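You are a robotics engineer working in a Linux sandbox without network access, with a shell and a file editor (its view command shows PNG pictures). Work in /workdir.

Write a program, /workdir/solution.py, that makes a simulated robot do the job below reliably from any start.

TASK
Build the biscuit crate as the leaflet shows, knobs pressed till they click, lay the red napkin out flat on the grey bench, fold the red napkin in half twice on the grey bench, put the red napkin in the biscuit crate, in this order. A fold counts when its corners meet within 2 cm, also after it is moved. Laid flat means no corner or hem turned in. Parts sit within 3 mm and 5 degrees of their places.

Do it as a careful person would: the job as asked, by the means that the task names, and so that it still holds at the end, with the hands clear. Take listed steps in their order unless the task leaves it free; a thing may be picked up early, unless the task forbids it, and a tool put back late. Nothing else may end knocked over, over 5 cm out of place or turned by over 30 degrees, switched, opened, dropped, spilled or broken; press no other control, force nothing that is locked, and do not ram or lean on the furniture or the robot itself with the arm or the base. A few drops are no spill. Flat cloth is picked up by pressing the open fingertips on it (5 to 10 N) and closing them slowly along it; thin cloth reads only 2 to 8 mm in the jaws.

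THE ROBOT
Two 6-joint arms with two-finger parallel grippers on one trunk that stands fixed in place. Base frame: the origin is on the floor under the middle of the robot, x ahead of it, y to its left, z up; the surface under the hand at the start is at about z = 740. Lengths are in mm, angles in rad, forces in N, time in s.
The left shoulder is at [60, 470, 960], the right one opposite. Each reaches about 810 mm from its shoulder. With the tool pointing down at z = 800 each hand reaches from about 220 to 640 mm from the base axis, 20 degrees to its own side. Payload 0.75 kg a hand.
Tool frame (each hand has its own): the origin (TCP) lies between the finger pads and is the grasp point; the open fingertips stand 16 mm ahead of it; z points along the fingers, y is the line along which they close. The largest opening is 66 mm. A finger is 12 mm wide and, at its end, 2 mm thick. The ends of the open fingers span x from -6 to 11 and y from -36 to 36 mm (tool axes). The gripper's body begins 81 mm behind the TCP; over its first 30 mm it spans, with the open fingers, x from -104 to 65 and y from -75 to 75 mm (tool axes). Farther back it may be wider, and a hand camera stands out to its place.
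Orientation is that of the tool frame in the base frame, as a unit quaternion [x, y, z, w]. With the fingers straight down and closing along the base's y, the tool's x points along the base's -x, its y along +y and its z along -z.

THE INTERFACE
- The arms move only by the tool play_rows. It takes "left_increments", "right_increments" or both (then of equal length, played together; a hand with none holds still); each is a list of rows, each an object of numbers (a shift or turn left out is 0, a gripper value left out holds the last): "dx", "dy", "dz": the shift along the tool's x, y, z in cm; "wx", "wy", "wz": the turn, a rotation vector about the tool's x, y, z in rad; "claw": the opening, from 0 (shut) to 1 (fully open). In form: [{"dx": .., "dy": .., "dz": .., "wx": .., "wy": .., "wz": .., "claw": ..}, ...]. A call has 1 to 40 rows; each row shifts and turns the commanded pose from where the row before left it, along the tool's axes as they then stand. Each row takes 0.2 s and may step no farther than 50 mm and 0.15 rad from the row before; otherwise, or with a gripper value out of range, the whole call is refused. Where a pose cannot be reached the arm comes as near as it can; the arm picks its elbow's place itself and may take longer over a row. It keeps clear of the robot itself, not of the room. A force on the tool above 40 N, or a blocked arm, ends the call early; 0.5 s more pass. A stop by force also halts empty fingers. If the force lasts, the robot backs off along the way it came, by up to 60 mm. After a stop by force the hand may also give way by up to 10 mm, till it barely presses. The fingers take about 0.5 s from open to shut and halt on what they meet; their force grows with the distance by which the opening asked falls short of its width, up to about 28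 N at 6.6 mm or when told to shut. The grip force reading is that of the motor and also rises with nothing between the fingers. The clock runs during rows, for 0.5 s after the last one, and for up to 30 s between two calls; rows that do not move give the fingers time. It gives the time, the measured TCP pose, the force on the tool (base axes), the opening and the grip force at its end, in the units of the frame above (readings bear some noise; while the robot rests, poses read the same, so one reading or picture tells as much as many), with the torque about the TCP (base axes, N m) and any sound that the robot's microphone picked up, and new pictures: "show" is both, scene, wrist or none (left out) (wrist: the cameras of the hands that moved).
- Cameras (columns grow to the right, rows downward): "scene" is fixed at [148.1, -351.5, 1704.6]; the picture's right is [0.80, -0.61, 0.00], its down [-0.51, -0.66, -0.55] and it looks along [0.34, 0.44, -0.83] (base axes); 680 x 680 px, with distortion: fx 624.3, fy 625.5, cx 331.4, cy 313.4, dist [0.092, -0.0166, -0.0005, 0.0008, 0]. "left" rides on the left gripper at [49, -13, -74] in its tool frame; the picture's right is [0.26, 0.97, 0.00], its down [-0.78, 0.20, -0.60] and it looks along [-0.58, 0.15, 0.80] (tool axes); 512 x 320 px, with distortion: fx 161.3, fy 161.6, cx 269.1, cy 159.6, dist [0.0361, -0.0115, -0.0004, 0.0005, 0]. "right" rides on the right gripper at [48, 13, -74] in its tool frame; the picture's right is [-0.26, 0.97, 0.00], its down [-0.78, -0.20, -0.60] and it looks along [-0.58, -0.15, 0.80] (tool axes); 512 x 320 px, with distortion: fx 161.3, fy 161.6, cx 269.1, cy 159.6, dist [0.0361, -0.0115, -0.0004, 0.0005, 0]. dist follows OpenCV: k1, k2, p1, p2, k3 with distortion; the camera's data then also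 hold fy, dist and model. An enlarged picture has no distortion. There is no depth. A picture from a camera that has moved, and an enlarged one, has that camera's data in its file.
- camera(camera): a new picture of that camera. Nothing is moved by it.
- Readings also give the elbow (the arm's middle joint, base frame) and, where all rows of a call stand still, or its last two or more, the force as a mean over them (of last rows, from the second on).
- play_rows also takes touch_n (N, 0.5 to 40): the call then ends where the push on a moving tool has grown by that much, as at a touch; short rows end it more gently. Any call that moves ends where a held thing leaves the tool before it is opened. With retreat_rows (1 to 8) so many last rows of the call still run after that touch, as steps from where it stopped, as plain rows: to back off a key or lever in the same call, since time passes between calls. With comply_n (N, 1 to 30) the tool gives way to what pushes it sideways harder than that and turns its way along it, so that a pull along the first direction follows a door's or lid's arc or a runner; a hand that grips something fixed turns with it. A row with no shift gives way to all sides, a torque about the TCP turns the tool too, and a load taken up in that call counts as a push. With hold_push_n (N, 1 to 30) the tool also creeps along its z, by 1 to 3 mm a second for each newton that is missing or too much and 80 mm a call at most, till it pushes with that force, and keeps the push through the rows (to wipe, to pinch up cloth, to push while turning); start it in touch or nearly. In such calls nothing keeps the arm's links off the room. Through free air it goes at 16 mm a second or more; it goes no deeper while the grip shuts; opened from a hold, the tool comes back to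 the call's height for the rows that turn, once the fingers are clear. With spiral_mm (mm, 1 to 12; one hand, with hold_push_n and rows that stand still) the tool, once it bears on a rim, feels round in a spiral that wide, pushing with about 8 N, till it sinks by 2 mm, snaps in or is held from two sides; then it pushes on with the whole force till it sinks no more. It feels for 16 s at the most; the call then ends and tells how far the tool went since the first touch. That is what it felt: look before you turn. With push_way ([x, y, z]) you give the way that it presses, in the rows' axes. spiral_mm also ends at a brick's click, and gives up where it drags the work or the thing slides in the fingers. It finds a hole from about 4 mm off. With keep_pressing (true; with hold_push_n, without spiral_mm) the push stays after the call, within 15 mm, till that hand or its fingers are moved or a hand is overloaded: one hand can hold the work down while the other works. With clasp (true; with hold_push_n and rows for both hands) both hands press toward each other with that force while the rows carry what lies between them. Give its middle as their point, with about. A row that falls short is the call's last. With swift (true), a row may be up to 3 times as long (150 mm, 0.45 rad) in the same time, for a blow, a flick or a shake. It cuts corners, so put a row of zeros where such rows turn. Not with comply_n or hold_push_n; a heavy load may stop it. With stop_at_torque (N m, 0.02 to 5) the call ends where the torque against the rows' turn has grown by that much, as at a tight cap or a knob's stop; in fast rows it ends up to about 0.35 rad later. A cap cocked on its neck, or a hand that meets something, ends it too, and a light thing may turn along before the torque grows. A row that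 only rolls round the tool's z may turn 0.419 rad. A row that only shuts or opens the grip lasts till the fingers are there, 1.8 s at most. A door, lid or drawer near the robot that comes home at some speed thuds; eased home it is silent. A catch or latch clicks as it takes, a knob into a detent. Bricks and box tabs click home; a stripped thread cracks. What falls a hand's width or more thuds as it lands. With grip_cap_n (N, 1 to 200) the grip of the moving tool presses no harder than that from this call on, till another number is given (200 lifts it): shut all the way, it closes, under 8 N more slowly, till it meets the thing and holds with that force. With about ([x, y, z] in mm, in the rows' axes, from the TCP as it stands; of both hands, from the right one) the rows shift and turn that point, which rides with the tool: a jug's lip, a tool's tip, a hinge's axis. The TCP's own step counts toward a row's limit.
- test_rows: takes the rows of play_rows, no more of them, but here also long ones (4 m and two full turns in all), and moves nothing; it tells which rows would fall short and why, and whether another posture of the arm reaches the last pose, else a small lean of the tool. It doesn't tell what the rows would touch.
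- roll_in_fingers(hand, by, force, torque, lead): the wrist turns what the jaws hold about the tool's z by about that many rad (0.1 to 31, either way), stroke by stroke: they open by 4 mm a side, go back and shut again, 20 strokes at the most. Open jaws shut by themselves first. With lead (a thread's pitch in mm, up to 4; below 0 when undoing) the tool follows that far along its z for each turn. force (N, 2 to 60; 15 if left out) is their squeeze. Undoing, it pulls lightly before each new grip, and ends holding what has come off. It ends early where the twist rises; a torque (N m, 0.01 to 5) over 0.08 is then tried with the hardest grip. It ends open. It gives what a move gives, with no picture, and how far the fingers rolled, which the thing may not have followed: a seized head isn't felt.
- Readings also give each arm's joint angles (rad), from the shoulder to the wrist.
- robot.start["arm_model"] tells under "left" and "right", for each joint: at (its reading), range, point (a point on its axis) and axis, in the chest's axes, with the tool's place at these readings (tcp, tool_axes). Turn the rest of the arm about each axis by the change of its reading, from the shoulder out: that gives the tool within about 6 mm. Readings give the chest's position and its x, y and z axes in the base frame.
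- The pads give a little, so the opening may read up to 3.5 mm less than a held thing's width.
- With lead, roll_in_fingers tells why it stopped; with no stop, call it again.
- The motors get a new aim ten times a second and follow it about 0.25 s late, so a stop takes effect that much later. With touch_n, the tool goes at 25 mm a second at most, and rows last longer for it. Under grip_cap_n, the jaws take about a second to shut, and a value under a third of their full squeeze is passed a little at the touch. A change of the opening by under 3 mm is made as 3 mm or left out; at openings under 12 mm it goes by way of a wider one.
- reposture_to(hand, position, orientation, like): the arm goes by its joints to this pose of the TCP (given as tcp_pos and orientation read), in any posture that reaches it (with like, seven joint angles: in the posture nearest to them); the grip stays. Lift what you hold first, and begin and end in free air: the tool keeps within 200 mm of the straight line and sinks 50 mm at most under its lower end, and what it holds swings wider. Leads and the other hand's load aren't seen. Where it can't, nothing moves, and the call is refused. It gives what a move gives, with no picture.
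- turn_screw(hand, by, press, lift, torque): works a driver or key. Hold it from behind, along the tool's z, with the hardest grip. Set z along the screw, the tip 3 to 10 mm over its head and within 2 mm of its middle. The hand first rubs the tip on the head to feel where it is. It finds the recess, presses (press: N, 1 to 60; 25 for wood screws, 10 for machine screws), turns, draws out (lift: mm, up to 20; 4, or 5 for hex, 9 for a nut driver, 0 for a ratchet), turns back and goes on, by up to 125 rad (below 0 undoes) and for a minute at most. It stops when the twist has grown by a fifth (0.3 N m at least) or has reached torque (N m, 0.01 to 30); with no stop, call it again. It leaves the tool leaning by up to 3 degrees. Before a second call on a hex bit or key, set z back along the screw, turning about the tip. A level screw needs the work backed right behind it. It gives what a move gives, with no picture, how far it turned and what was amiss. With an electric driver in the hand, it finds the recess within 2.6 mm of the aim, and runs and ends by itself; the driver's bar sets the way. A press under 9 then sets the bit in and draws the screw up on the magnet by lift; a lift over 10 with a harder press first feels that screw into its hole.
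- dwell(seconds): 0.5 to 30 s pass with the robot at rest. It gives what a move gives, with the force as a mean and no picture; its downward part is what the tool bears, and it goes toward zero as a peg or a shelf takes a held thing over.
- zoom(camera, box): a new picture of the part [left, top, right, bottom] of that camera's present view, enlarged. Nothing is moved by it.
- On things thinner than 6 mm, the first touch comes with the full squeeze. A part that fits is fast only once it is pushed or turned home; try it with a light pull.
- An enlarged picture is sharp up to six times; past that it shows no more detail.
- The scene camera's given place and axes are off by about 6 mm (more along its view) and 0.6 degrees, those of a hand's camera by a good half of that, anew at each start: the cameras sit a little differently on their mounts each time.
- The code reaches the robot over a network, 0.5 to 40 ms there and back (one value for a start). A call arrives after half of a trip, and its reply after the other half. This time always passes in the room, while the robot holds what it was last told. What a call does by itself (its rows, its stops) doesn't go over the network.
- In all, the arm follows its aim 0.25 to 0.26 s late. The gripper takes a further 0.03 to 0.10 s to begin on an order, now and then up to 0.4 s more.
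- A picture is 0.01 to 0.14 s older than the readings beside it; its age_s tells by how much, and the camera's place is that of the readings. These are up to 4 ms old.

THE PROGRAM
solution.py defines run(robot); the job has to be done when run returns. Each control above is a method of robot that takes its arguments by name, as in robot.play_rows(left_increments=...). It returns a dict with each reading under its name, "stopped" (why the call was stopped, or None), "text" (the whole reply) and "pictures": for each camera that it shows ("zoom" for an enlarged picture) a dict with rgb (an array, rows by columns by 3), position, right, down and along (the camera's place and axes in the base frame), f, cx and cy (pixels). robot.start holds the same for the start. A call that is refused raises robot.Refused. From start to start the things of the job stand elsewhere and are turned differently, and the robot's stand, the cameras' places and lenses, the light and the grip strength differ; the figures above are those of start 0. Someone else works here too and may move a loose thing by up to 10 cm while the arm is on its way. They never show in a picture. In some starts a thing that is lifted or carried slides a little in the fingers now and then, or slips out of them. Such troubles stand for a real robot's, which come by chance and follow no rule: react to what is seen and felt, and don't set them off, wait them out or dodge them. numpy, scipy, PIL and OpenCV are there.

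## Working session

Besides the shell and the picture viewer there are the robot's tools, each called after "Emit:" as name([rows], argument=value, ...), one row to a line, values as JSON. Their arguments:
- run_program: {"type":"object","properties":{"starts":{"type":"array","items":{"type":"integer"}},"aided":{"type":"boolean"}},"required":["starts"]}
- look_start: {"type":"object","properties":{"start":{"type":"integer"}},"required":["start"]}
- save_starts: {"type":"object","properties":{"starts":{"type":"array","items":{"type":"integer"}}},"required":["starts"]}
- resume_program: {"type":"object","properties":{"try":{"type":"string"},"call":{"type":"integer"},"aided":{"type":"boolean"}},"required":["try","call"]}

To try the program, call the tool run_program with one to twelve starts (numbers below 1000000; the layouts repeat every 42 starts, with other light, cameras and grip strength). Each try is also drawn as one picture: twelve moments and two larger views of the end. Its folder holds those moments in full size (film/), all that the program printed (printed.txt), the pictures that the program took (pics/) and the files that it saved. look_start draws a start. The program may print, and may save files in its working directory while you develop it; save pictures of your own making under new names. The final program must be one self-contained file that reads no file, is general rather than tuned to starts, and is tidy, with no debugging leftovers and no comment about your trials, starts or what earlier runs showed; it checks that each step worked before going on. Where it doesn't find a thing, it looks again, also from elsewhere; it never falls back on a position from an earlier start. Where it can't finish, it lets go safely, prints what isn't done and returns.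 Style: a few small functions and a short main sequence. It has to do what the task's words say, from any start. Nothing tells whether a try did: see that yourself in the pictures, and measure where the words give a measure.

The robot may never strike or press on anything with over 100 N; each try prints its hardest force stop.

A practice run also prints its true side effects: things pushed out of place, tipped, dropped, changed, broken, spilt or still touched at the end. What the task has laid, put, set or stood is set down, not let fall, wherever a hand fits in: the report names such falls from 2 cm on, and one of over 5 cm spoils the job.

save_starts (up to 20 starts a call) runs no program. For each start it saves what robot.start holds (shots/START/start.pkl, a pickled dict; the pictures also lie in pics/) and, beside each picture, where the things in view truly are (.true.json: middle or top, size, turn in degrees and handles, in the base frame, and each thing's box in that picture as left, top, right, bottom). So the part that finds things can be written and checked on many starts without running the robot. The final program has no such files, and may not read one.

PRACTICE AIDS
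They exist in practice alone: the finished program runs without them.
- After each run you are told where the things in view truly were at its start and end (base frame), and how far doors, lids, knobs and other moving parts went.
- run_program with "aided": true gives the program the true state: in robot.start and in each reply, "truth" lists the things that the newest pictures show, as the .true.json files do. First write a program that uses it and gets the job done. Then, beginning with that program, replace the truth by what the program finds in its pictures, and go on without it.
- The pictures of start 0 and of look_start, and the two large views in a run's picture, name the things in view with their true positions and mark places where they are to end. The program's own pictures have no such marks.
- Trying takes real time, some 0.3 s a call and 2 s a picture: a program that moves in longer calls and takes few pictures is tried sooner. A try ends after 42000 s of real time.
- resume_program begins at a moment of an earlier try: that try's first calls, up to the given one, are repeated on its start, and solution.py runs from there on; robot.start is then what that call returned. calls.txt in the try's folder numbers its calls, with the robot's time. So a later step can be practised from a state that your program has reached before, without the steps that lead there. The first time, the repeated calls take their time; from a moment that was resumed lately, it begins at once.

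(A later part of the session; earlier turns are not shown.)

```bash
cd /workdir && cat lib/n_flat.py lib/o_fold.py lib/dev.py
```

```text
# ---------------------------------------------------------------- laying the napkin flat

NEAR_HEM = 295.0                         # the napkin is laid out from here
SPAN = SIDE - 2 * DEPTH + 1              # how far apart the hands are when they hold the two ends of a hem
DIAGONALS = np.array([[-1, -1, 0], [1, -1, 0], [1, 1, 0], [-1, 1, 0]])
FLAT_AT = [NEAR_HEM + SIDE / 2, 0, BENCH + 1] + SIDE / 2 * DIAGONALS      # where its corners belong


def by_corner(T):
    """The places on a corner's two hems where it can be taken, each with the heading into the cloth."""
    return [(apply(T, (DEPTH - 1) * hem), heading(T[:3, :3] @ inward)) for hem, inward in ((X, Y), (Y, X))]


def hardship(cell, arm, hem):
    return footing(cell, arm, hem[0] + (DEPTH / 2 - 7) * level(hem[1]), hem[1], DEPTH + 16)[0]


def take_best(cell, offers):
    """Of offers (cost, arm, place on the napkin's edge), takes the one that is easiest. Gives the arm, or None."""
    offers = sorted(((cost + cell.chance.uniform(0, 0.7), arm, hem) for cost, arm, hem in offers), key=lambda offer: offer[0])
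    rated = [(cost + hardship(cell, arm, hem), arm, hem) for cost, arm, hem in offers[:24]]
    cost, arm, hem = min(rated, key=lambda offer: offer[0], default=(np.inf, None, None))
    log('take best', cost, arm and arm.side, hem)
    return arm if cost < 9 and scoop(cell, {arm: hem}) else None


def corner_offers(corners, arms):
    return [(50 * max(differs - 0.13, 0), arm, hem) for differs, T, _ in corners for hem in by_corner(T) for arm in arms]


def rim_offers(look, arms, away_from):
    """Places on the napkin's outline: the cheapest are those on a hem, far from a given point."""
    rim = look.rim()
    far = np.array([np.linalg.norm(point - away_from) for point, _, _ in rim])
    return [(4.5 - 2 * hemlike + (far.max() - d) / 30, arm, (point, inward)) for (point, inward, hemlike), d in zip(rim, far) for arm in arms]


def hang(arm):
    """Lifts the napkin till it hangs free from one hand."""
    now = stance_of(arm)
    inward = now[5] + 90 * arm.inner
    glide({arm: [holding(arm, [min(now[0], 590), now[1], z], inward) for z in (BENCH + 200, BENCH + 445)]}, 22)


def shake(arm):
    rows = []
    for d in (-45 * Z, 90 * Z, -90 * Z, 90 * Z, -90 * Z, 45 * Z, 50 * X, -100 * X, 100 * X, -100 * X, 50 * X, 0 * X, 0 * X, 0 * X, 0 * X):
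        rows.append(dict(zip(("dx", "dy", "dz"), (d @ arm.aim[:3, :3] / 10).tolist())))
    arm.took(arm.robot.play_rows(**{arm.side + "_increments": rows}, swift=True), [arm.goal], [arm.aim], True)


def trail(arm, start, end):
    """Lowers the hanging napkin on a slope from one place to another, so that its lowest corner lies open behind."""
    start, end = np.r_[start, BENCH], np.r_[end, BENCH]
    arm.inner, inward, now = -side_of(arm), heading(start - end), stance_of(arm)
    over = holding(arm, start + 445 * Z, inward)
    glide({arm: [holding(arm, [now[0], max(now[1], min(start[1], -190)), now[2]], now[5] + 90 * arm.inner), over]}, 22, 5)
    t = nap(arm.robot, 'hung')
    if t and min(c[2] for c in t['own_corners']) > 800:
        shake(arm); glide({arm: [over]}, 22, 3); nap(arm.robot, 'shaken')
    glide({arm: [holding(arm, start + k * (end - start) + up * Z, inward) for k, up in ((0.25, 385), (0.6, 270), (1, 120))]})


def put_aside(cell):
    """Sees to it that the napkin is out of the crate's way, at the far right of the bench."""
    for _ in range(8):
        look = find_napkin(cell, (480, -270))
        nap(cell.robot, 'aside'); log('in lane', np.sum(look.points[:, 0] < 535) * DOT ** 2, look.area)
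        if np.sum(look.points[:, 0] < 535) * DOT ** 2 < 300:
            return
        arm = take_best(cell, corner_offers(look.corners(), [cell.right]) + rim_offers(look, [cell.right], look.points.mean(0)))
        if arm:
            hang(arm)
            trail(arm, (640, -230), (650, -465))
            let_go(arm)
    raise Failed("the napkin is in the crate's way")


def abreast(cell):
    """How each hand's inner finger has to point for the hands to stand side by side without twisting what they hold."""
    turned = wrap(90 - heading(stance_of(cell.left) - stance_of(cell.right)))
    return {arm: np.clip(stance_of(arm)[5] + turned + 44 * side_of(arm), -146, 146) - 44 * side_of(arm) + 90 * arm.inner for arm in cell.arms}


def carry(inwards, span, stops, **options):
    """Takes both hands, side by side, through stops (x, height), each with its inner finger toward its heading."""
    glide({arm: [holding(arm, [x, side_of(arm) * span / 2, BENCH + up], inward) for x, up in stops] for arm, inward in inwards.items()}, **options)


def lay_out(cell, unsure=None):
    """Hangs the napkin from the two corners that the hands hold, and brushes it down onto the bench toward the robot.
    A hand that may have either hem of its corner is turned toward the other hand."""
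    inwards = {arm: -75 * side_of(arm) if arm is unsure else inward for arm, inward in abreast(cell).items()}
    log('lay out', [round(wrap(v)) for v in inwards.values()])
    back_off(cell.arms, 110)
    carry(inwards, SPAN, ((470, 335), (605, 330)), step=22, rest=5)
    nap(cell.robot, 'hang2')
    carry(inwards, SPAN, ((535, 262), (462, 203), (378, 115), (335, 55), (NEAR_HEM + DEPTH + 2, 26)), step=12)
    let_go(*cell.arms)


def by_the_tail(cell, other):
    """With the hem beside the opposite corner in the other hand, the napkin hangs with a neighbouring corner lowest.
    Laid down, it shows that corner, and the other hand takes it."""
    back_off(cell.arms, 110)
    inwards = abreast(cell)
    carry(inwards, 296, ((400, 300), (275, 295)), step=20, rest=5)
    carry(inwards, 296, ((380, 230), (500, 130), (590, 30)))
    nap(cell.robot, 'tri')
    let_go(other)
    for _ in range(2):
        look = look_over(cell, other, (400, 0))
        apex = look.points[np.argmin(look.points[:, 0])]
        near = [corner for corner in look.corners() if corner[1][0, 3] < apex[0] + 45]
        log('apex', apex, [(round(d, 2), T[:2, 3].round()) for d, T, _ in near])
        if take_best(cell, corner_offers(near, [other]) + rim_offers(look, [other], apex + 400 * X)):
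            return True


def next_corner(cell, holder):
    """With one corner in a hand, trails the napkin over the bench and gets a neighbouring corner into the other hand.
    Where there is no way to one, that hand takes over by the trailing end. Gives the hand that was first, or None."""
    for _ in range(4):
        other, side = next(arm for arm in cell.arms if arm is not holder), side_of(holder)
        park(other)
        hang(holder)
        trail(holder, (320, -150 * side), (575, 205 * side))
        nap(cell.robot, 'kite')
        look, head = look_over(cell, other, (420, -20 * side), 210), stance_of(holder)[:3] * [1, 1, 0] + BENCH * Z
        tail = look.points[np.argmax((look.points - head) @ [-0.6, -0.8 * side, 0])]
        length, corners = np.linalg.norm(tail - head), look.corners()
        flanks = [c for c in corners if c[0] < 0.16 and 170 < np.linalg.norm(c[1][:3, 3] - head) < min(length - 70, 275)]
        hems = [(abs(np.linalg.norm(point - tail) - 125) / 20 + 8 * (1 - hemlike), other, (point, inward)) for point, inward, hemlike in look.rim()
                if hemlike > 0.7 and 70 < np.linalg.norm(point - tail) < 160 and (point - head) @ level(inward) < -90]
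        log('KITE', length, tail, 'flanks', [(round(d, 2), T[:2, 3].round()) for d, T, _ in flanks], 'hems', len(hems))
        if length > 310 and take_best(cell, corner_offers(flanks, [other])):
            return holder
        if length > 310 and take_best(cell, hems):
            if by_the_tail(cell, other):
                return holder
            break
        if not take_best(cell, corner_offers([c for c in corners if np.linalg.norm(c[1][:3, 3] - head) > 170], [other]) + rim_offers(look, [other], head + 100 * Z)):
            break
        let_go(holder)
        holder = other
    let_go(holder)


def take_hem(cell, corners):
    """Takes two corners that lie open at the ends of one hem, one with each hand. None if there are no such corners."""
    offers = []
    for (a, left, _), (b, right, _) in itertools.permutations(corners, 2):
        across = left[:3, 3] - right[:3, 3]
        if 265 < np.linalg.norm(across) < SIDE + 15 and across[1] > -40 and min(max(unit(across) @ T[:3, :2] * k) for T, k in ((left, -1), (right, 1))) > 0.87:
            holds = [min(((hardship(cell, arm, hem) + cell.chance.uniform(0, 1), hem) for hem in by_corner(T)), key=lambda hold: hold[0])
                     for arm, T in zip(cell.arms, (left, right))]
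            offers.append((20 * (a + b - 0.2) + holds[0][0] + holds[1][0], [hem for _, hem in holds]))
    cost, hems = min(offers, key=lambda offer: offer[0], default=(np.inf, None))
    log('take hem', cost, hems, len(offers))
    return None if cost > 14 else scoop(cell, dict(zip(cell.arms, hems)))


def stretch(cell, tips):
    """Draws the two near or the two far corners out to their places with the fingertips."""
    shifts = FLAT_AT + 4 * DIAGONALS - tips
    pair = max([3, 0], [2, 1], key=lambda pair: np.sum((shifts * DIAGONALS)[pair]) + 0.5 * np.abs(shifts[pair, 1].sum()))
    routes = {}
    for arm, i in zip(cell.arms, pair):
        spot = tips[i] + 36 * unit(tips.mean(0) - tips[i]) + 2 * Z
        last = eased(arm, np.r_[spot + shifts[i], 0, 0, heading(spot - arm.shoulder)])
        routes[arm] = [moved(last, -shifts[i]), last]
    log('STRETCH', pair, shifts[:, :2].ravel())
    slide(routes)


def in_place(corners):
    """Whether the napkin lies square to the robot, with its near corners where the hands can take them."""
    near = corners[[0, 3]]
    return np.all(np.abs(near[:, 0] - NEAR_HEM - 7) < 25) and abs(near[:, 1].mean()) < 45


def lay_flat(cell, rounds=30):
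    """Works on the napkin, however it lies, till it is flat."""
    stretches, near = 0, (600, -330)
    for _ in range(rounds):
        look = find_napkin(cell, near)
        nap(cell.robot, 'round')
        box, tips, near = look.box(), look.tips(), look.points.mean(0)
        if lies_flat(look) and in_place(box):
            return
        spread, whole = look.area / SIDE ** 2, np.linalg.norm(tips - box, axis=1) < 32
        log('   tips', np.linalg.norm(tips - box, axis=1), 'off', np.abs(tips - FLAT_AT).max())
        if spread > 0.8 and whole.all() and np.abs(tips - FLAT_AT).max() < 75 and stretches < 4:
            stretches += 1
            stretch(cell, tips)
            continue
        stretches, corners = 0, look.corners()
        log('CORNERS', [(round(d, 2), T[:2, 3].round(), round(heading(T[:, 0])), n) for d, T, n in corners])
        corners += [(0.2, frame(tips[i], turn(Z, heading(box[(i + 1) % 4] - box[i]))), 0) for i in range(4) if whole[i] and spread > 0.7]
        taken = take_hem(cell, corners)
        if taken:
            lay_out(cell)
        elif taken is None or cell.chance.uniform() < 0.4:
            holder = take_best(cell, corner_offers(corners, cell.arms) + rim_offers(look, cell.arms, near))
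            holder = holder and next_corner(cell, holder)
            if holder:
                lay_out(cell, holder)
        near = FLAT_AT.mean(0)
        if CLOCK[0] > P.get('until', 1e9): break
    raise Failed("the napkin is not laid flat")


# ---------------------------------------------------------------- folding the napkin and putting it in

STRIP_AT = frame([NEAR_HEM + SIDE / 2, 15, BENCH + 1], turn(Z, -90))     # x points from the crease to the hems
CRATE_ASIDE = frame([380, -415, BENCH], turn(Z, -3))


def neat(look, layers):
    """Whether the napkin lies as one rectangle of the size that so many layers make, with the squares of its top layer in their rows."""
    corners, places = look.box(), look.squares(0.42)
    excess = np.sort(np.linalg.norm(corners - np.roll(corners, 1, axis=0), axis=1)) - SIDE / np.array([2, 2, layers / 2, layers / 2])
    numbers, steps = grid_of(places)
    bends = places - numbers @ steps
    regular = len(np.unique(numbers[np.linalg.norm(bends - np.median(bends, axis=0), axis=1) < 9], axis=0))
    log('NEAT', layers, excess, 'squares', len(places), 'regular', regular, np.sort(np.linalg.norm(bends - np.median(bends, axis=0), axis=1))[-6:])
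    return P.get('lenient') or regular >= 64 / layers - 2 and np.all(excess > -12) and np.all(excess < [14, 16, 20, 26])


def laid_corners(cell, layers):
    """The corners of the napkin, which has to lie flat or neatly folded."""
    look = find_napkin(cell, (450, 0), 290)
    gaps(cell.robot, 'laid%d' % layers)
    if not (neat(look, layers) if layers > 1 else lies_flat(look)):
        raise Failed("the napkin is not neatly folded")
    return look.box()


def fold_over(cell, corners, layers):
    """Brings the napkin's near end over on to its far end. False if the hands get no hold."""
    left, right = cell.arms
    depth, insets, inners, leans = (DEPTH, (26, 26), (1, 1), (0, 0)) if layers == 1 else (48, (20, 28), (-1, 1), (-0.5, 0))
    inners, leans, across = dict(zip(cell.arms, inners)), dict(zip(cell.arms, leans)), unit(corners[3] - corners[0])
    spots = {left: corners[3] - insets[0] * across, right: corners[0] + insets[1] * across}
    if not scoop(cell, {arm: (spot, heading(across) - 90) for arm, spot in spots.items()}, depth, layers, inners, leans):
        return False
    gaps(cell.robot, 'scooped')
    far_right, far_left = look_with(cell, None, corners[1:3].mean(0), 200).trued(corners)[1:3]
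    across = unit(far_left - far_right)
    inward, radius = heading(across) - 90, SIDE / 2 - depth - 5
    log('far', far_right, far_left)
    ends = {right: far_right + (insets[1] + 1.5) * across}
    ends[left] = ends[right] + (np.linalg.norm(spots[left] - spots[right]) - 3) * across
    arc = [(SIDE / 2 + radius * np.cos(a), radius * np.sin(a)) for a in np.radians([35, 65, 92, 122, 148])] + [(depth + 18, 22 + layers), (depth + 6, 7 + layers)]
    glide({arm: [holding(arm, end - back * level(inward) + up * Z, inward, leans[arm] * level(inward)[:2]) for back, up in arc]
           for arm, end in ends.items()}, 12, 2)
    gaps(cell.robot, 'over'); peek(cell.arms, 'over')
    roll_out(cell.arms, inward, P.get('push', 0.67) * depth)
    gaps(cell.robot, 'out')
    return True


def turn_strip(cell, corners):
    """Turns the once folded napkin on the bench till one of its ends is toward the robot and its hems are on the right."""
    sides = corners - np.roll(corners, 1, axis=0)
    start = frame(corners.mean(0), turn(Z, wrap(heading(max(sides, key=np.linalg.norm)) + 135, 180) - 45))
    poses = [nudged(start, k * gap(start, STRIP_AT)) @ np.diag([1, 1 + 0.02 * k, 1, 1]) for k in np.linspace(0, 1, 10)]
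    slide({arm: [eased(arm, np.r_[apply(T, spot)[:2], BENCH + 3, tipped(side_of(arm) * Y, 0.28), yaw + heading(T[:, 0])]) for T in poses]
           for arm, spot, yaw in ((cell.left, (0, 110, 0), 90), (cell.right, (-30, -120, 0), 45))})


def fold(cell, layers):
    for _ in range(5):
        corners = laid_corners(cell, layers)
        if layers == 2 and not (in_place(corners) and np.linalg.norm(corners[3] - corners[0]) < 0.7 * SIDE):
            turn_strip(cell, corners)
        elif fold_over(cell, corners, layers):
            return
    raise Failed("the napkin is not folded")


def take_folded(cell):
    """Takes the folded napkin by the place where its four corners meet, having drawn it to where the hand can stand upright there."""
    arm = cell.right
    for _ in range(5):
        corners = laid_corners(cell, 4)
        inward, by = heading(corners[3] - corners[1]), [490, -115, BENCH + 1] - corners[1]
        if np.linalg.norm(by) > 50:
            lead = max(corners, key=lambda corner: corner @ by)
            first = holding(arm, lead + 42 * unit(corners.mean(0) - lead) + 3 * Z, heading(lead - arm.shoulder) + 90 * arm.inner)
            slide({arm: [first, eased(arm, moved(first, by))]})
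        elif scoop(cell, {arm: (corners[1], inward)}, 54, 4, {arm: 1}, {arm: 0}):
            gaps(cell.robot, 'scooped')
            look_with(cell, arm, stance_of(arm)[:3], 125)
            now = stance_of(arm)[:3]
            return glide({arm: [holding(arm, now + along * level(inward) + up * Z, inward) for along, up in ((25, 60), (110, 180), (120, 290))]}, 12)
    raise Failed("the folded napkin is not taken up")


def put_in(cell):
    """Lays the hanging napkin down from one corner of the crate toward the opposite one."""
    arm = cell.right

    def route(*stops):
        diagonal = cell.base.T @ frame(FLOOR * Z, turn(Z, 135))
        return {arm: [holding(arm, apply(diagonal, [along, 0, up]), heading(diagonal[:, 0])) for along, up in stops]}

    take_folded(cell)
    gaps(cell.robot, 'hang')
    glide(route((70, 320)))
    watch_from(cell, 100)
    find_crate(cell)
    glide(route((70, 320), (100, 215)), 10, 3)
    glide(route((100, 190), (55, 145), (0, 92), (-42, 50), (-58, 26)), 8, 2)
    gaps(cell.robot, 'laid'); peek([arm], 'laid', 90)
    any(arm.play([arm.goal] * 3, 60) for _ in range(2))
    back_off([arm], 180)
    look = look_over(cell, arm, cell.base.T[:3, 3], 150, FLOOR + 3)
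    gaps(cell.robot, 'in')
    if not neat(look, 4):
        raise Failed("the napkin does not lie folded in the crate")


import time, pickle, os
np.set_printoptions(precision=1, suppress=True, linewidth=200)
LOG = open('log.txt', 'w')
CLOCK = [0.0, 0]
def log(*a):
    print('%4.0f #%d' % tuple(CLOCK), *['%.2f' % x if isinstance(x, float) else x for x in a], file=LOG); LOG.flush()
class Spy:
    def __init__(s, robot): s.r = robot; s.start = robot.start; s.Refused = robot.Refused
    def __getattr__(s, n):
        f = getattr(s.r, n)
        def g(**k):
            CLOCK[1] += 1
            r = f(**k)
            if 'clock' in r: CLOCK[0] = r['clock']
            if P.get('jaws') and 'left_width' in r: log('      jaws', n, {a: b for a, b in k.items() if 'incr' not in a and n == 'play_rows'}, [np.round([row['claw'] * 66 for row in v if 'claw' in row][-2:], 1).tolist() for a, v in k.items() if 'incr' in a], r['left_width'], r['left_grasp_force'], '|', r['right_width'], r['right_grasp_force'])
            if r.get('stopped'): log('   STOP', n, r['stopped'][:150])
            for l in r.get('text', '').split('\n'):
                if 'sound' in l or 'hear' in l: log('   SOUND', l[:150])
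            return r
        return g
def rep(a, tag=''):
    g = gap(a.goal, a.pose)
    log(tag, a.side[0], 'p', a.pose[:3, 3], 'err', g[:3], np.degrees(g[3:]), 'F', a.force, 'w', a.width)
def truths(robot, cam='scene'):
    return robot.camera(camera=cam).get('truth', [])
def truth(robot, name, cam='scene'):
    return [t for t in truths(robot, cam) if t['name'] == name]
def true_frame(t,z=740,dyaw=90):
    return frame([*t['centre'][:2],z],turn(Z,t['yaw']+dyaw))
def deg(g): return np.r_[g[:3], np.degrees(g[3:])]
def draw(name, views, things, others=()):
    ims=[]
    for pic, eye in views:
        im = pic.rgb.copy()
        for t in things:
            pts,px,n,free=visible_edges(t,list(things)+[o for o in others if o not in things],pic,eye.T,False)
            for p,f in zip(px,free):
                x,y=p.astype(int); im[y:y+2,x:x+2]=(0,255,255) if f else (0,0,255)
        k=400/im.shape[0]
        ims.append(cv2.resize(im,None,fx=k,fy=k,interpolation=cv2.INTER_AREA if k<1 else cv2.INTER_CUBIC))
    cv2.imwrite('v%04d_%s.jpg' % (CLOCK[1], name), np.hstack(ims)[..., ::-1])
def checkpoint(cell, name):
    import copy
    r = cell.robot
    for o in (cell, cell.scene, *cell.arms, *[a.camera for a in cell.arms]): o.robot = None
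    shapes = {id(globals()[n]): n for n in ('BASE', 'RAIL', 'RED', 'CREAM', 'GREEN', 'KNOB', 'RACK')}
    state = dict(call=CLOCK[1], scene_eye=cell.scene_eye, things=[(t.T, shapes[id(t.shape)], cell.built.get(t)) for t in cell.things],
                 arms=[{k: v for k, v in a.__dict__.items() if k not in ('camera', 'robot', 'holding')} for a in cell.arms], start=r.start)
    for o in (cell, cell.scene, *cell.arms, *[a.camera for a in cell.arms]): o.robot = r
    pickle.dump(state, open(name + '.pkl', 'wb')); log('CHECKPOINT', name)
def restore(robot, path, call=None):
    state = pickle.load(open(path, 'rb')); now = robot.start
    robot.start = state['start']; CLOCK[1] = call or state['call']
    cell = Cell(robot); cell.scene_eye = state['scene_eye']
    for a, d in zip(cell.arms, state['arms']): a.__dict__.update(d)
    if call:
        now = robot.dwell(seconds=0.5)
        for a in cell.arms:
            a.read(now); a.goal, a.q, a.aim, a.at, a.trim = a.pose, a.joints, a.told(a.joints), a.joints, np.zeros(6)
    for T, n, place in state['things']:
        t = Guess(T, globals()[n]); cell.things.append(t)
        if place is not None: cell.built[t] = place
        if n == 'BASE': cell.base = t
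        if n == 'RACK': cell.rack = t
    return cell
def draw_look(look, middle, half, name='look', marks=()):
    h = half * 1.15; n = 330 if half > 120 else 200
    xs = middle[0] + np.linspace(h, -h, n); ys = middle[1] + np.linspace(h, -h, n)
    P = np.stack(np.broadcast_arrays(xs[:, None], ys[None, :], 741.), -1)
    im = cv2.remap(look.picture.rgb, (look.picture.project(P, look.eye) - 0.5).astype(np.float32), None, cv2.INTER_LINEAR)
    px = lambda p: (int((middle[1] + h - p[1]) * (n - 1) / (2 * h)), int((middle[0] + h - p[0]) * (n - 1) / (2 * h)))
    for T in marks:
        if np.ndim(T) == 1: cv2.circle(im, px(T), 3, (0, 0, 255), 1)
        else:
            for d in (X, Y): cv2.line(im, px(T[:3, 3]), px(apply(T, 30 * d)), (0, 0, 255), 1)
    cv2.imwrite(('v%04d_%s.jpg' if half > 120 or PEEK[0] else 'h%04d_%s.jpg') % (CLOCK[1], name), im[..., ::-1])
    p = look.picture
    if not marks: pickle.dump(dict(rgb=p.rgb, f=p.f, centre=p.centre, eye=look.eye, white=p.white, middle=middle, half=half), open('v%04d_%s.pkl' % (CLOCK[1], name), 'wb'))
def snap(arm, at, tag, half=55):
    pic = arm.camera.shoot(arm.camera.box_round(np.asarray(at) + block([-half, half], [-half, half], [0, 25]), arm.eye(arm.joints), 0))
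    cv2.imwrite('p%04d_%s.jpg' % (CLOCK[1], tag), pic.rgb[..., ::-1])
def gaps(robot, tag):
    t = nap(robot, tag)
    if t:
        C = np.array(t['own_corners'])
        log('      gaps', [round(float(np.linalg.norm(C[i] - C[j]))) for i, j in ((0, 1), (0, 2), (0, 3), (1, 2), (1, 3), (2, 3))])
def nap(robot, tag='', box=None):
    r = robot.camera(camera='scene')
    if tag in ('hang2', 'end') or tag[:1] == '!': cv2.imwrite('v%04d_s_%s.jpg' % (CLOCK[1], tag), np.asarray(r['pictures']['scene']['rgb'])[..., ::-1])
    for t in r.get('truth', []):
        if 'napkin' in t['name']:
            log('   NAP', tag, np.array(t['own_corners']).astype(int).tolist(), t['lies_open'], t['top_z']); return t
PEEK = [False]; P = {}
def peek(arms, tag, half=40):
    if PEEK[0]:
        for a in arms: snap(a, stance_of(a)[:3] - 8 * Z, tag + a.side[0], half); rep(a, '    ' + tag)
def next_params():
    import json
    todo = json.load(open('/workdir/tmp/params.json')); json.dump(todo[1:], open('/workdir/tmp/params.json', 'w'))
    P.update(todo[0]); log('PARAMS', todo[0])
def zoomed(cell, at, tag, half=200):
    pic = cell.scene.shoot(cell.scene.box_round(np.asarray(at) + block([-half, half], [-half, half], [0]), cell.scene_eye, 0))
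    cv2.imwrite('p%04d_%s.jpg' % (CLOCK[1], tag), pic.rgb[..., ::-1])
```

```bash
cd /workdir && cat lib/i_find.py lib/j_crate.py lib/f_parts.py
```

```text
# ---------------------------------------------------------------- finding the parts

KIT = ((GREEN, -90, 8), (CREAM, -55, 8), (RED, -20, 8), (GREEN, 15, 8), (RAIL, 53, 20), (RAIL, 96, 20))   # as they stand on their board


def survey(cell):
    """Finds the base and the board of parts, and with them the scene camera's true place."""
    clear_view(cell, (450, 90))
    picture = cell.scene.shoot()
    base = Guess(frame([450, 100, BENCH]), BASE)
    parts = [Guess(frame([475, 400 + y, BENCH + z]), shape) for shape, y, z in KIT]
    rack = Guess(parts[1].T @ frame(17.5 * Y), RACK)
    scores = search(picture, picture.eye, [base], 250, range(-45, 45, 3)), search(picture, picture.eye, parts + [rack], 220, range(-30, 31, 3))
    cell.things = [base, *parts, rack]
    views = cell.views([base.corners, np.vstack([p.corners for p in parts])], trust=25)
    for reaches in (NEAR, CLOSE):
        base.expect(base.T, (8, 8, 0), (0, 0, 3))
        for part in parts:
            part.expect(part.T, (8, 8, 0), (0.2, 0, 2))
        cell.fit(views, [base, *parts], reaches)
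    rack.T = parts[1].T @ frame(17.5 * Y)
    cell.scene_eye = views[0][1].T
    draw('survey', views, cell.things[:-1], cell.things)
    log('survey', *scores, [round(t.share, 2) for t in cell.things], deg(gap(views[0][1].prior, views[0][1].T)))
    cell.base, cell.rack = base, rack
    cell.left.wall = max(cell.left.wall, parts[-1].T[1, 3] + 100)
    park(cell.right)
    return parts


# ---------------------------------------------------------------- sides and rails

CRATE_AT = frame([398, 72, BENCH], turn(Z, -3))      # where the left arm reaches all of the crate
CARRY = BENCH + 165                                  # with the tool this high, what it carries clears the crate


def strain(q):
    """How awkward a posture is: near a joint's end, with the elbow stretched, or with the wrist straight."""
    room = np.minimum(q - LIMITS[:, 0], LIMITS[:, 1] - q)
    return 10 * np.maximum(0.25 - room, 0).sum() + 3 * max(1.0 - q[2], 0) + 6 * max(0.5 - abs(q[4]), 0) + 0.5 * (q[4] < 0) + 0.1 * abs(q[5])


def column(arm, T, top):
    """The strain of going straight down to T from the height top, and the posture up there."""
    start = arm.posture(T)
    postures = None if start is None else arm.postures(line(T, shifted(T, (top - T[2, 3]) * Z), step=45), start)
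    return (np.inf, None) if postures is None else (max(map(strain, [start] + postures)), postures[-1])


def swing_over(arm, T, top):
    cost, q = column(arm, T, top)
    if q is None:
        raise Failed(f"the {arm.side} arm cannot reach {T[:3, 3].round()}")
    arm.swing(shifted(T, (top - T[2, 3]) * Z), q)


def grip_height(part):
    return 35.0 if part.shape is RAIL else part.shape.corners[:, 2].max() - 9


def wall_holds(part):
    """The ways to hold a side or a rail in its middle, leaning along it, each with a cost."""
    return [((lean / 18) ** 2, frame(grip_height(part) * Z, turn(Y, lean) @ pointing_down(flip)) @ frame(-3 * X))
            for flip in (0, 180) for lean in range(-40, 41, 5)]


def cheapest(arm, ways):
    """Of ways (cost, tool pose at the start, at the end, ...), the one that is easiest for the arm."""
    def effort(way):
        (a, first), (b, last) = (column(arm, T, max(CARRY, T[2, 3] + 50)) for T in way[1:3])
        return way[0] + a + b + (0.3 * np.abs(first - last).max() if np.isfinite(a + b) else 0)
    cost, best = min(((effort(way), way) for way in ways), key=lambda pair: pair[0])
    log('plan', cost, best[0])
    if not np.isfinite(cost):
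        raise Failed(f"a part of the crate is out of the {arm.side} arm's reach")
    return best


def watch_from(cell, bearing):
    """Turns a hand's camera on the crate: the left one from the left, else the right one."""
    cell.watcher = cell.left if bearing > 0 else cell.right
    poses = [aimed(cell.watcher, cell.base.T[:3, 3] + 40 * Z, distance, bearing, elevation) for distance, elevation in ((400, 36), (450, 55), (560, 40))]
    cell.watcher.swing(next((T for T in poses if cell.watcher.posture(T) is not None), poses[0]))


def find_crate(cell):
    """Checks that the crate is where it was, and looks for it if it is not."""
    base, arm = cell.base, cell.watcher
    for attempt in range(4):
        before = base.expect(base.T, (8, 8, 0), (0, 0, 3)).T
        cell.fit(cell.views([base.corners], cell.arms if attempt > 1 else [arm], scene=attempt > 0), [base], (12,) + NEAR)
        log('crate', attempt, base.share, deg(gap(before, base.T))[[0, 1, 5]])
        if base.share > 0.3:
            return cell.place_crate(base.T)
        cell.place_crate(before)
        picture, eye = (arm.camera.shoot(), arm.eye(arm.joints)) if attempt == 1 else (cell.scene.shoot(), cell.scene_eye)
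        search(picture, eye, [base, *cell.built], 140, range(-45, 45, 3))
    raise Failed("the crate is not to be seen")


def crate_holds(cell):
    """Where the crate, as far as it is built, can be held to draw it along."""
    if not cell.built:
        return [(0, frame([-PITCH, y, 45], pointing_down(yaw))) for y in (-PITCH, PITCH) for yaw in (0, 90, -90)]
    tops = {tuple(place[:2, 3]): (part, place) for part, place in cell.built.items() if part.shape is not KNOB}
    return [(cost, place @ hold) for part, place in tops.values() for cost, hold in wall_holds(part)]


def move_crate(cell, arm, goal):
    """Draws the crate over the bench, going past the goal by as much as it lags."""
    base = cell.base
    arrived = lambda: np.all(np.abs(gap(base.T, goal)[[0, 1, 5]]) < [9, 9, 0.1])
    for _ in range(4):
        log('move', deg(gap(base.T, goal))[[0, 1, 5]])
        if arrived():
            return
        hold = cheapest(arm, [(cost, base.T @ hold, goal @ hold, hold) for cost, hold in crate_holds(cell)])[3]
        swing_over(arm, base.T @ hold, CARRY + 15)
        arm.move(shifted(base.T @ hold, 60 * Z), width=46, rest=1)
        before = base.T
        find_crate(cell)
        if np.linalg.norm(gap(before, base.T)[:3]) < 8:
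            arm.move(base.T @ hold, step=8, rest=1)
            arm.grip(0, 4)
            rep(arm, 'post')
            for _ in range(4 if arm.width > 3 else 0):
                start = arm.goal @ inv(hold)
                arm.play([T @ hold for T in line(start, nudged(start, gap(base.T, goal) * [1, 1, 0, 0, 0, 1]), step=5)])
                cell.place_crate(frame((arm.pose @ inv(hold))[:3, 3] * [1, 1, 0] + BENCH * Z, goal[:3, :3]))
                find_crate(cell)
                log('  dragged', deg(gap(base.T, goal))[[0, 1, 5]], arm.force)
                if arrived():
                    break
            arm.relax()
            arm.grip(46)
        arm.rise(CARRY + 15)
        find_crate(cell)
    raise Failed("the crate does not come to where it is needed")


def take_part(cell, part, hold, opening):
    """Lifts a side or a rail off the board. Gives the tool's pose on it."""
    arm = cell.left
    swing_over(arm, part.T @ hold, CARRY)
    arm.move(shifted(part.T @ hold, 55 * Z), width=opening, rest=1)
    arm.settle()
    part.expect(part.T, (3, 3, 0), (0.2, 0, 1))
    views = cell.views([part.corners], [arm], scene=False)
    cell.fit(views, [part])
    draw('take', views, [part], cell.things)
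    log('take', part.share, deg(gap(part.prior, part.T)))
    arm.move(shifted(part.T @ hold, 35 * Z), part.T @ hold, step=8, rest=1)
    arm.grip(0, 4)
    rep(arm, 'shut')
    hold = inv(part.T) @ arm.pose
    hold[1, 3] = 0
    arm.move(shifted(arm.goal, 25 * Z), step=6)
    arm.rise(CARRY + 25)
    rep(arm, 'lifted')
    return hold


def watch_part(cell, part, hold):
    """Looks at the part in the left hand and at the crate. Gives the tool's pose on the part."""
    arm, base = cell.left, cell.base
    arm.read(cell.robot.dwell(seconds=0.5))
    if arm.width < 2.5:
        raise Failed("a part has slipped out of the fingers")
    part.expect(arm.pose @ inv(hold), (4, 1, 4), (0.7, 3, 0.7))
    base.expect(base.T, (3, 3, 0), (0, 0, 1))
    ends = [apply(part.T, block([x - 25, x + 25], [-20, 20], [-50, 40])) for x in (-105, 105)]
    views = cell.views(ends + [np.vstack([part.corners, base.corners])], [cell.right], scene=False)
    cell.fit(views, [part, base])
    cell.place_crate(base.T)
    draw('watch', views, [part, base], cell.things)
    log('  watch', part.share, base.share, 'part', deg(gap(part.prior, part.T)), 'base', deg(gap(base.prior, base.T))[[0, 1, 5]], 'err', gap(arm.goal, arm.pose)[:3], 'F', arm.force)
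    return inv(part.T) @ arm.pose


def misfit(part, seat):
    """How far each end of a side or a rail is from its place, in the place's axes."""
    ends = np.array([-PITCH * X, PITCH * X])
    return apply(inv(seat) @ part.T, ends) - ends


def wiggle(arm, radius, twist):
    T = arm.goal
    circles = [np.r_[radius * min(1, a / 540) * level(a), 0, 0, twist * np.sin(np.radians(0.6 * a))] for a in range(0, 1080, 45)]
    arm.play([nudged(T, step) for step in circles] + [T, T], lead=False)


def fit_part(cell, part, place, bearing):
    """Takes a side or a rail from the board and lowers it into its place (given in the base's frame)."""
    arm = cell.left
    opening, entry = (28, PEG_TOP - POST_TOP) if part.shape is RAIL else (20, POST_TOP - FLOOR)
    places = (place, place @ frame(R=turn(Z, 180)))
    hold, place = cheapest(arm, [(cost, part.T @ hold, cell.base.T @ p @ hold, hold, p) for cost, hold in wall_holds(part) for p in places])[3:]
    hold = take_part(cell, part, hold, opening)
    watch_from(cell, bearing)
    over = lambda up: shifted(cell.base.T @ place @ hold, up * Z)
    highest = lambda: misfit(part, cell.base.T @ place)[:, 2].max()
    swing_over(arm, over(0), max(CARRY, over(PEG_TOP - place[2, 3] + 35)[2, 3]))
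    for attempt in range(5):
        for up, step in ((PEG_TOP - place[2, 3] + 14, 8), (entry + 6, 4)):
            arm.move(over(arm.goal[2, 3] - over(0)[2, 3] - 5), over(up), step=step, rest=1)
            arm.settle()
            hold = watch_part(cell, part, hold)
            log('   misfit', up, misfit(part, cell.base.T @ place).ravel())
        arm.move(over(entry + 4), over(entry - 10), step=2, rest=2)
        hold = watch_part(cell, part, hold)
        log('   misfit in', misfit(part, cell.base.T @ place).ravel())
        if highest() > entry - 4.5:
            wiggle(arm, 2.5, 0.01)
            hold = watch_part(cell, part, hold)
            log('   misfit wiggled', misfit(part, cell.base.T @ place).ravel())
        if highest() <= entry - 4.5:
            arm.move(over(entry - 13), over(-4), step=4, rest=2)
            hold = watch_part(cell, part, hold)
            log('   misfit down', misfit(part, cell.base.T @ place).ravel())
            if highest() < 2.5:
                break
        arm.rise(over(PEG_TOP - place[2, 3] + 35)[2, 3], step=6)
    else:
        raise Failed("a side or a rail does not go into its place")
    arm.relax(1)
    arm.grip(opening + 4)
    arm.rise(CARRY)
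    cell.built[part] = place
    cell.place_crate(cell.base.T)


def build_walls(cell, parts):
    green, cream, red, other_green, rail, other_rail = parts
    for part, x, y in ((cream, 1, 0), (red, -1, 0), (green, 0, 1), (other_green, 0, -1), (rail, 0, 1), (other_rail, 0, -1)):
        log('== part', part.shape.colour, x, y)
        place = frame([x * PITCH, y * PITCH, POST_TOP if part.shape is RAIL else FLOOR], turn(Z, 90 * x))
        fit_part(cell, part, place, -70 if x < 0 else -110)


# ---------------------------------------------------------------- the parts of the crate

FLOOR, POST_TOP, PEG_TOP, PITCH = 8.0, 58.6, 77.6, 115.0     # heights over the bench; grooves and pegs lie at +-PITCH


def base_shape():
    plate = np.vstack([block([-125.5, 125.5], [-125.5, 125.5], [0, FLOOR]), block([-126, 126], [-126, 126], [0.5, 7.5])])
    ribs = [slab([(a, FLOOR), (b, FLOOR), (a, POST_TOP - 4), (b, POST_TOP - 4), (a + 1.5, POST_TOP), (b - 1.5, POST_TOP)],
                 [104, 110]) for a, b in ((104, 111.6), (118.4, 126))]
    post = [block([110, 126], [110, 126], [FLOOR, POST_TOP]), *ribs, *(rib[:, [1, 0, 2]] for rib in ribs),
            lathe([(3.9, POST_TOP), (3.9, PEG_TOP - 3), (2.8, PEG_TOP)], (PITCH, PITCH))]
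    return Shape("wood", [plate] + [solid @ turn(Z, 90 * k).T for k in range(4) for solid in post])


def side_shape(colour):
    arch = slab([(90 * np.cos(a), 50 + 22 * np.sin(a)) for a in np.linspace(0, np.pi, 25)], [-3, 3])
    return Shape(colour, [block([-109, 109], [-3, 3], [0, 50])] + [arch] * (colour == "cream"))


def rail_shape():
    leg = [(46.8, 8), (37.3, 8), (37.3, 32)] + [(35.5 + 11.3 * np.cos(a), 30.7 + 11.3 * np.sin(a)) for a in np.linspace(0, np.pi / 2, 5)]
    solids = [block([-126, 126], [-11, 11], [0, 8]), block([-37.5, 37.5], [-6, 6], [32, 42])]
    return Shape("brown", solids + [slab([(s * x, z) for x, z in leg], [-6, 6]) for s in (1, -1)],
                 holes=[(np.array([s * PITCH, 0, 8]), 4.35) for s in (1, -1)])


BASE, RAIL = base_shape(), rail_shape()
RED, CREAM, GREEN = map(side_shape, ("red", "cream", "green"))
KNOB = Shape("red", [lathe([(8.8, 0), (8.8, 10.7)]), lathe([(8.8, 10.7), (11, 15.4), (11, 20), (7.8, 26), (3, 28)])])
BULB = np.array([0, 0, 17.7])            # the middle of a knob's head
RACK = Shape("grey", [block([-121, 121], [-68, 68], [0, 11.5])])
BOARD = Shape("grey", [block([-185, 135], [-75, 150], [-8, 0]), block([-100, 100], [75, 150], [0, 12])]
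              + [lathe([(3, 0), (3, 8)], (-165, 37.5 + y), 8) for y in (-80, -27, 27, 80)], spacing=50)
```

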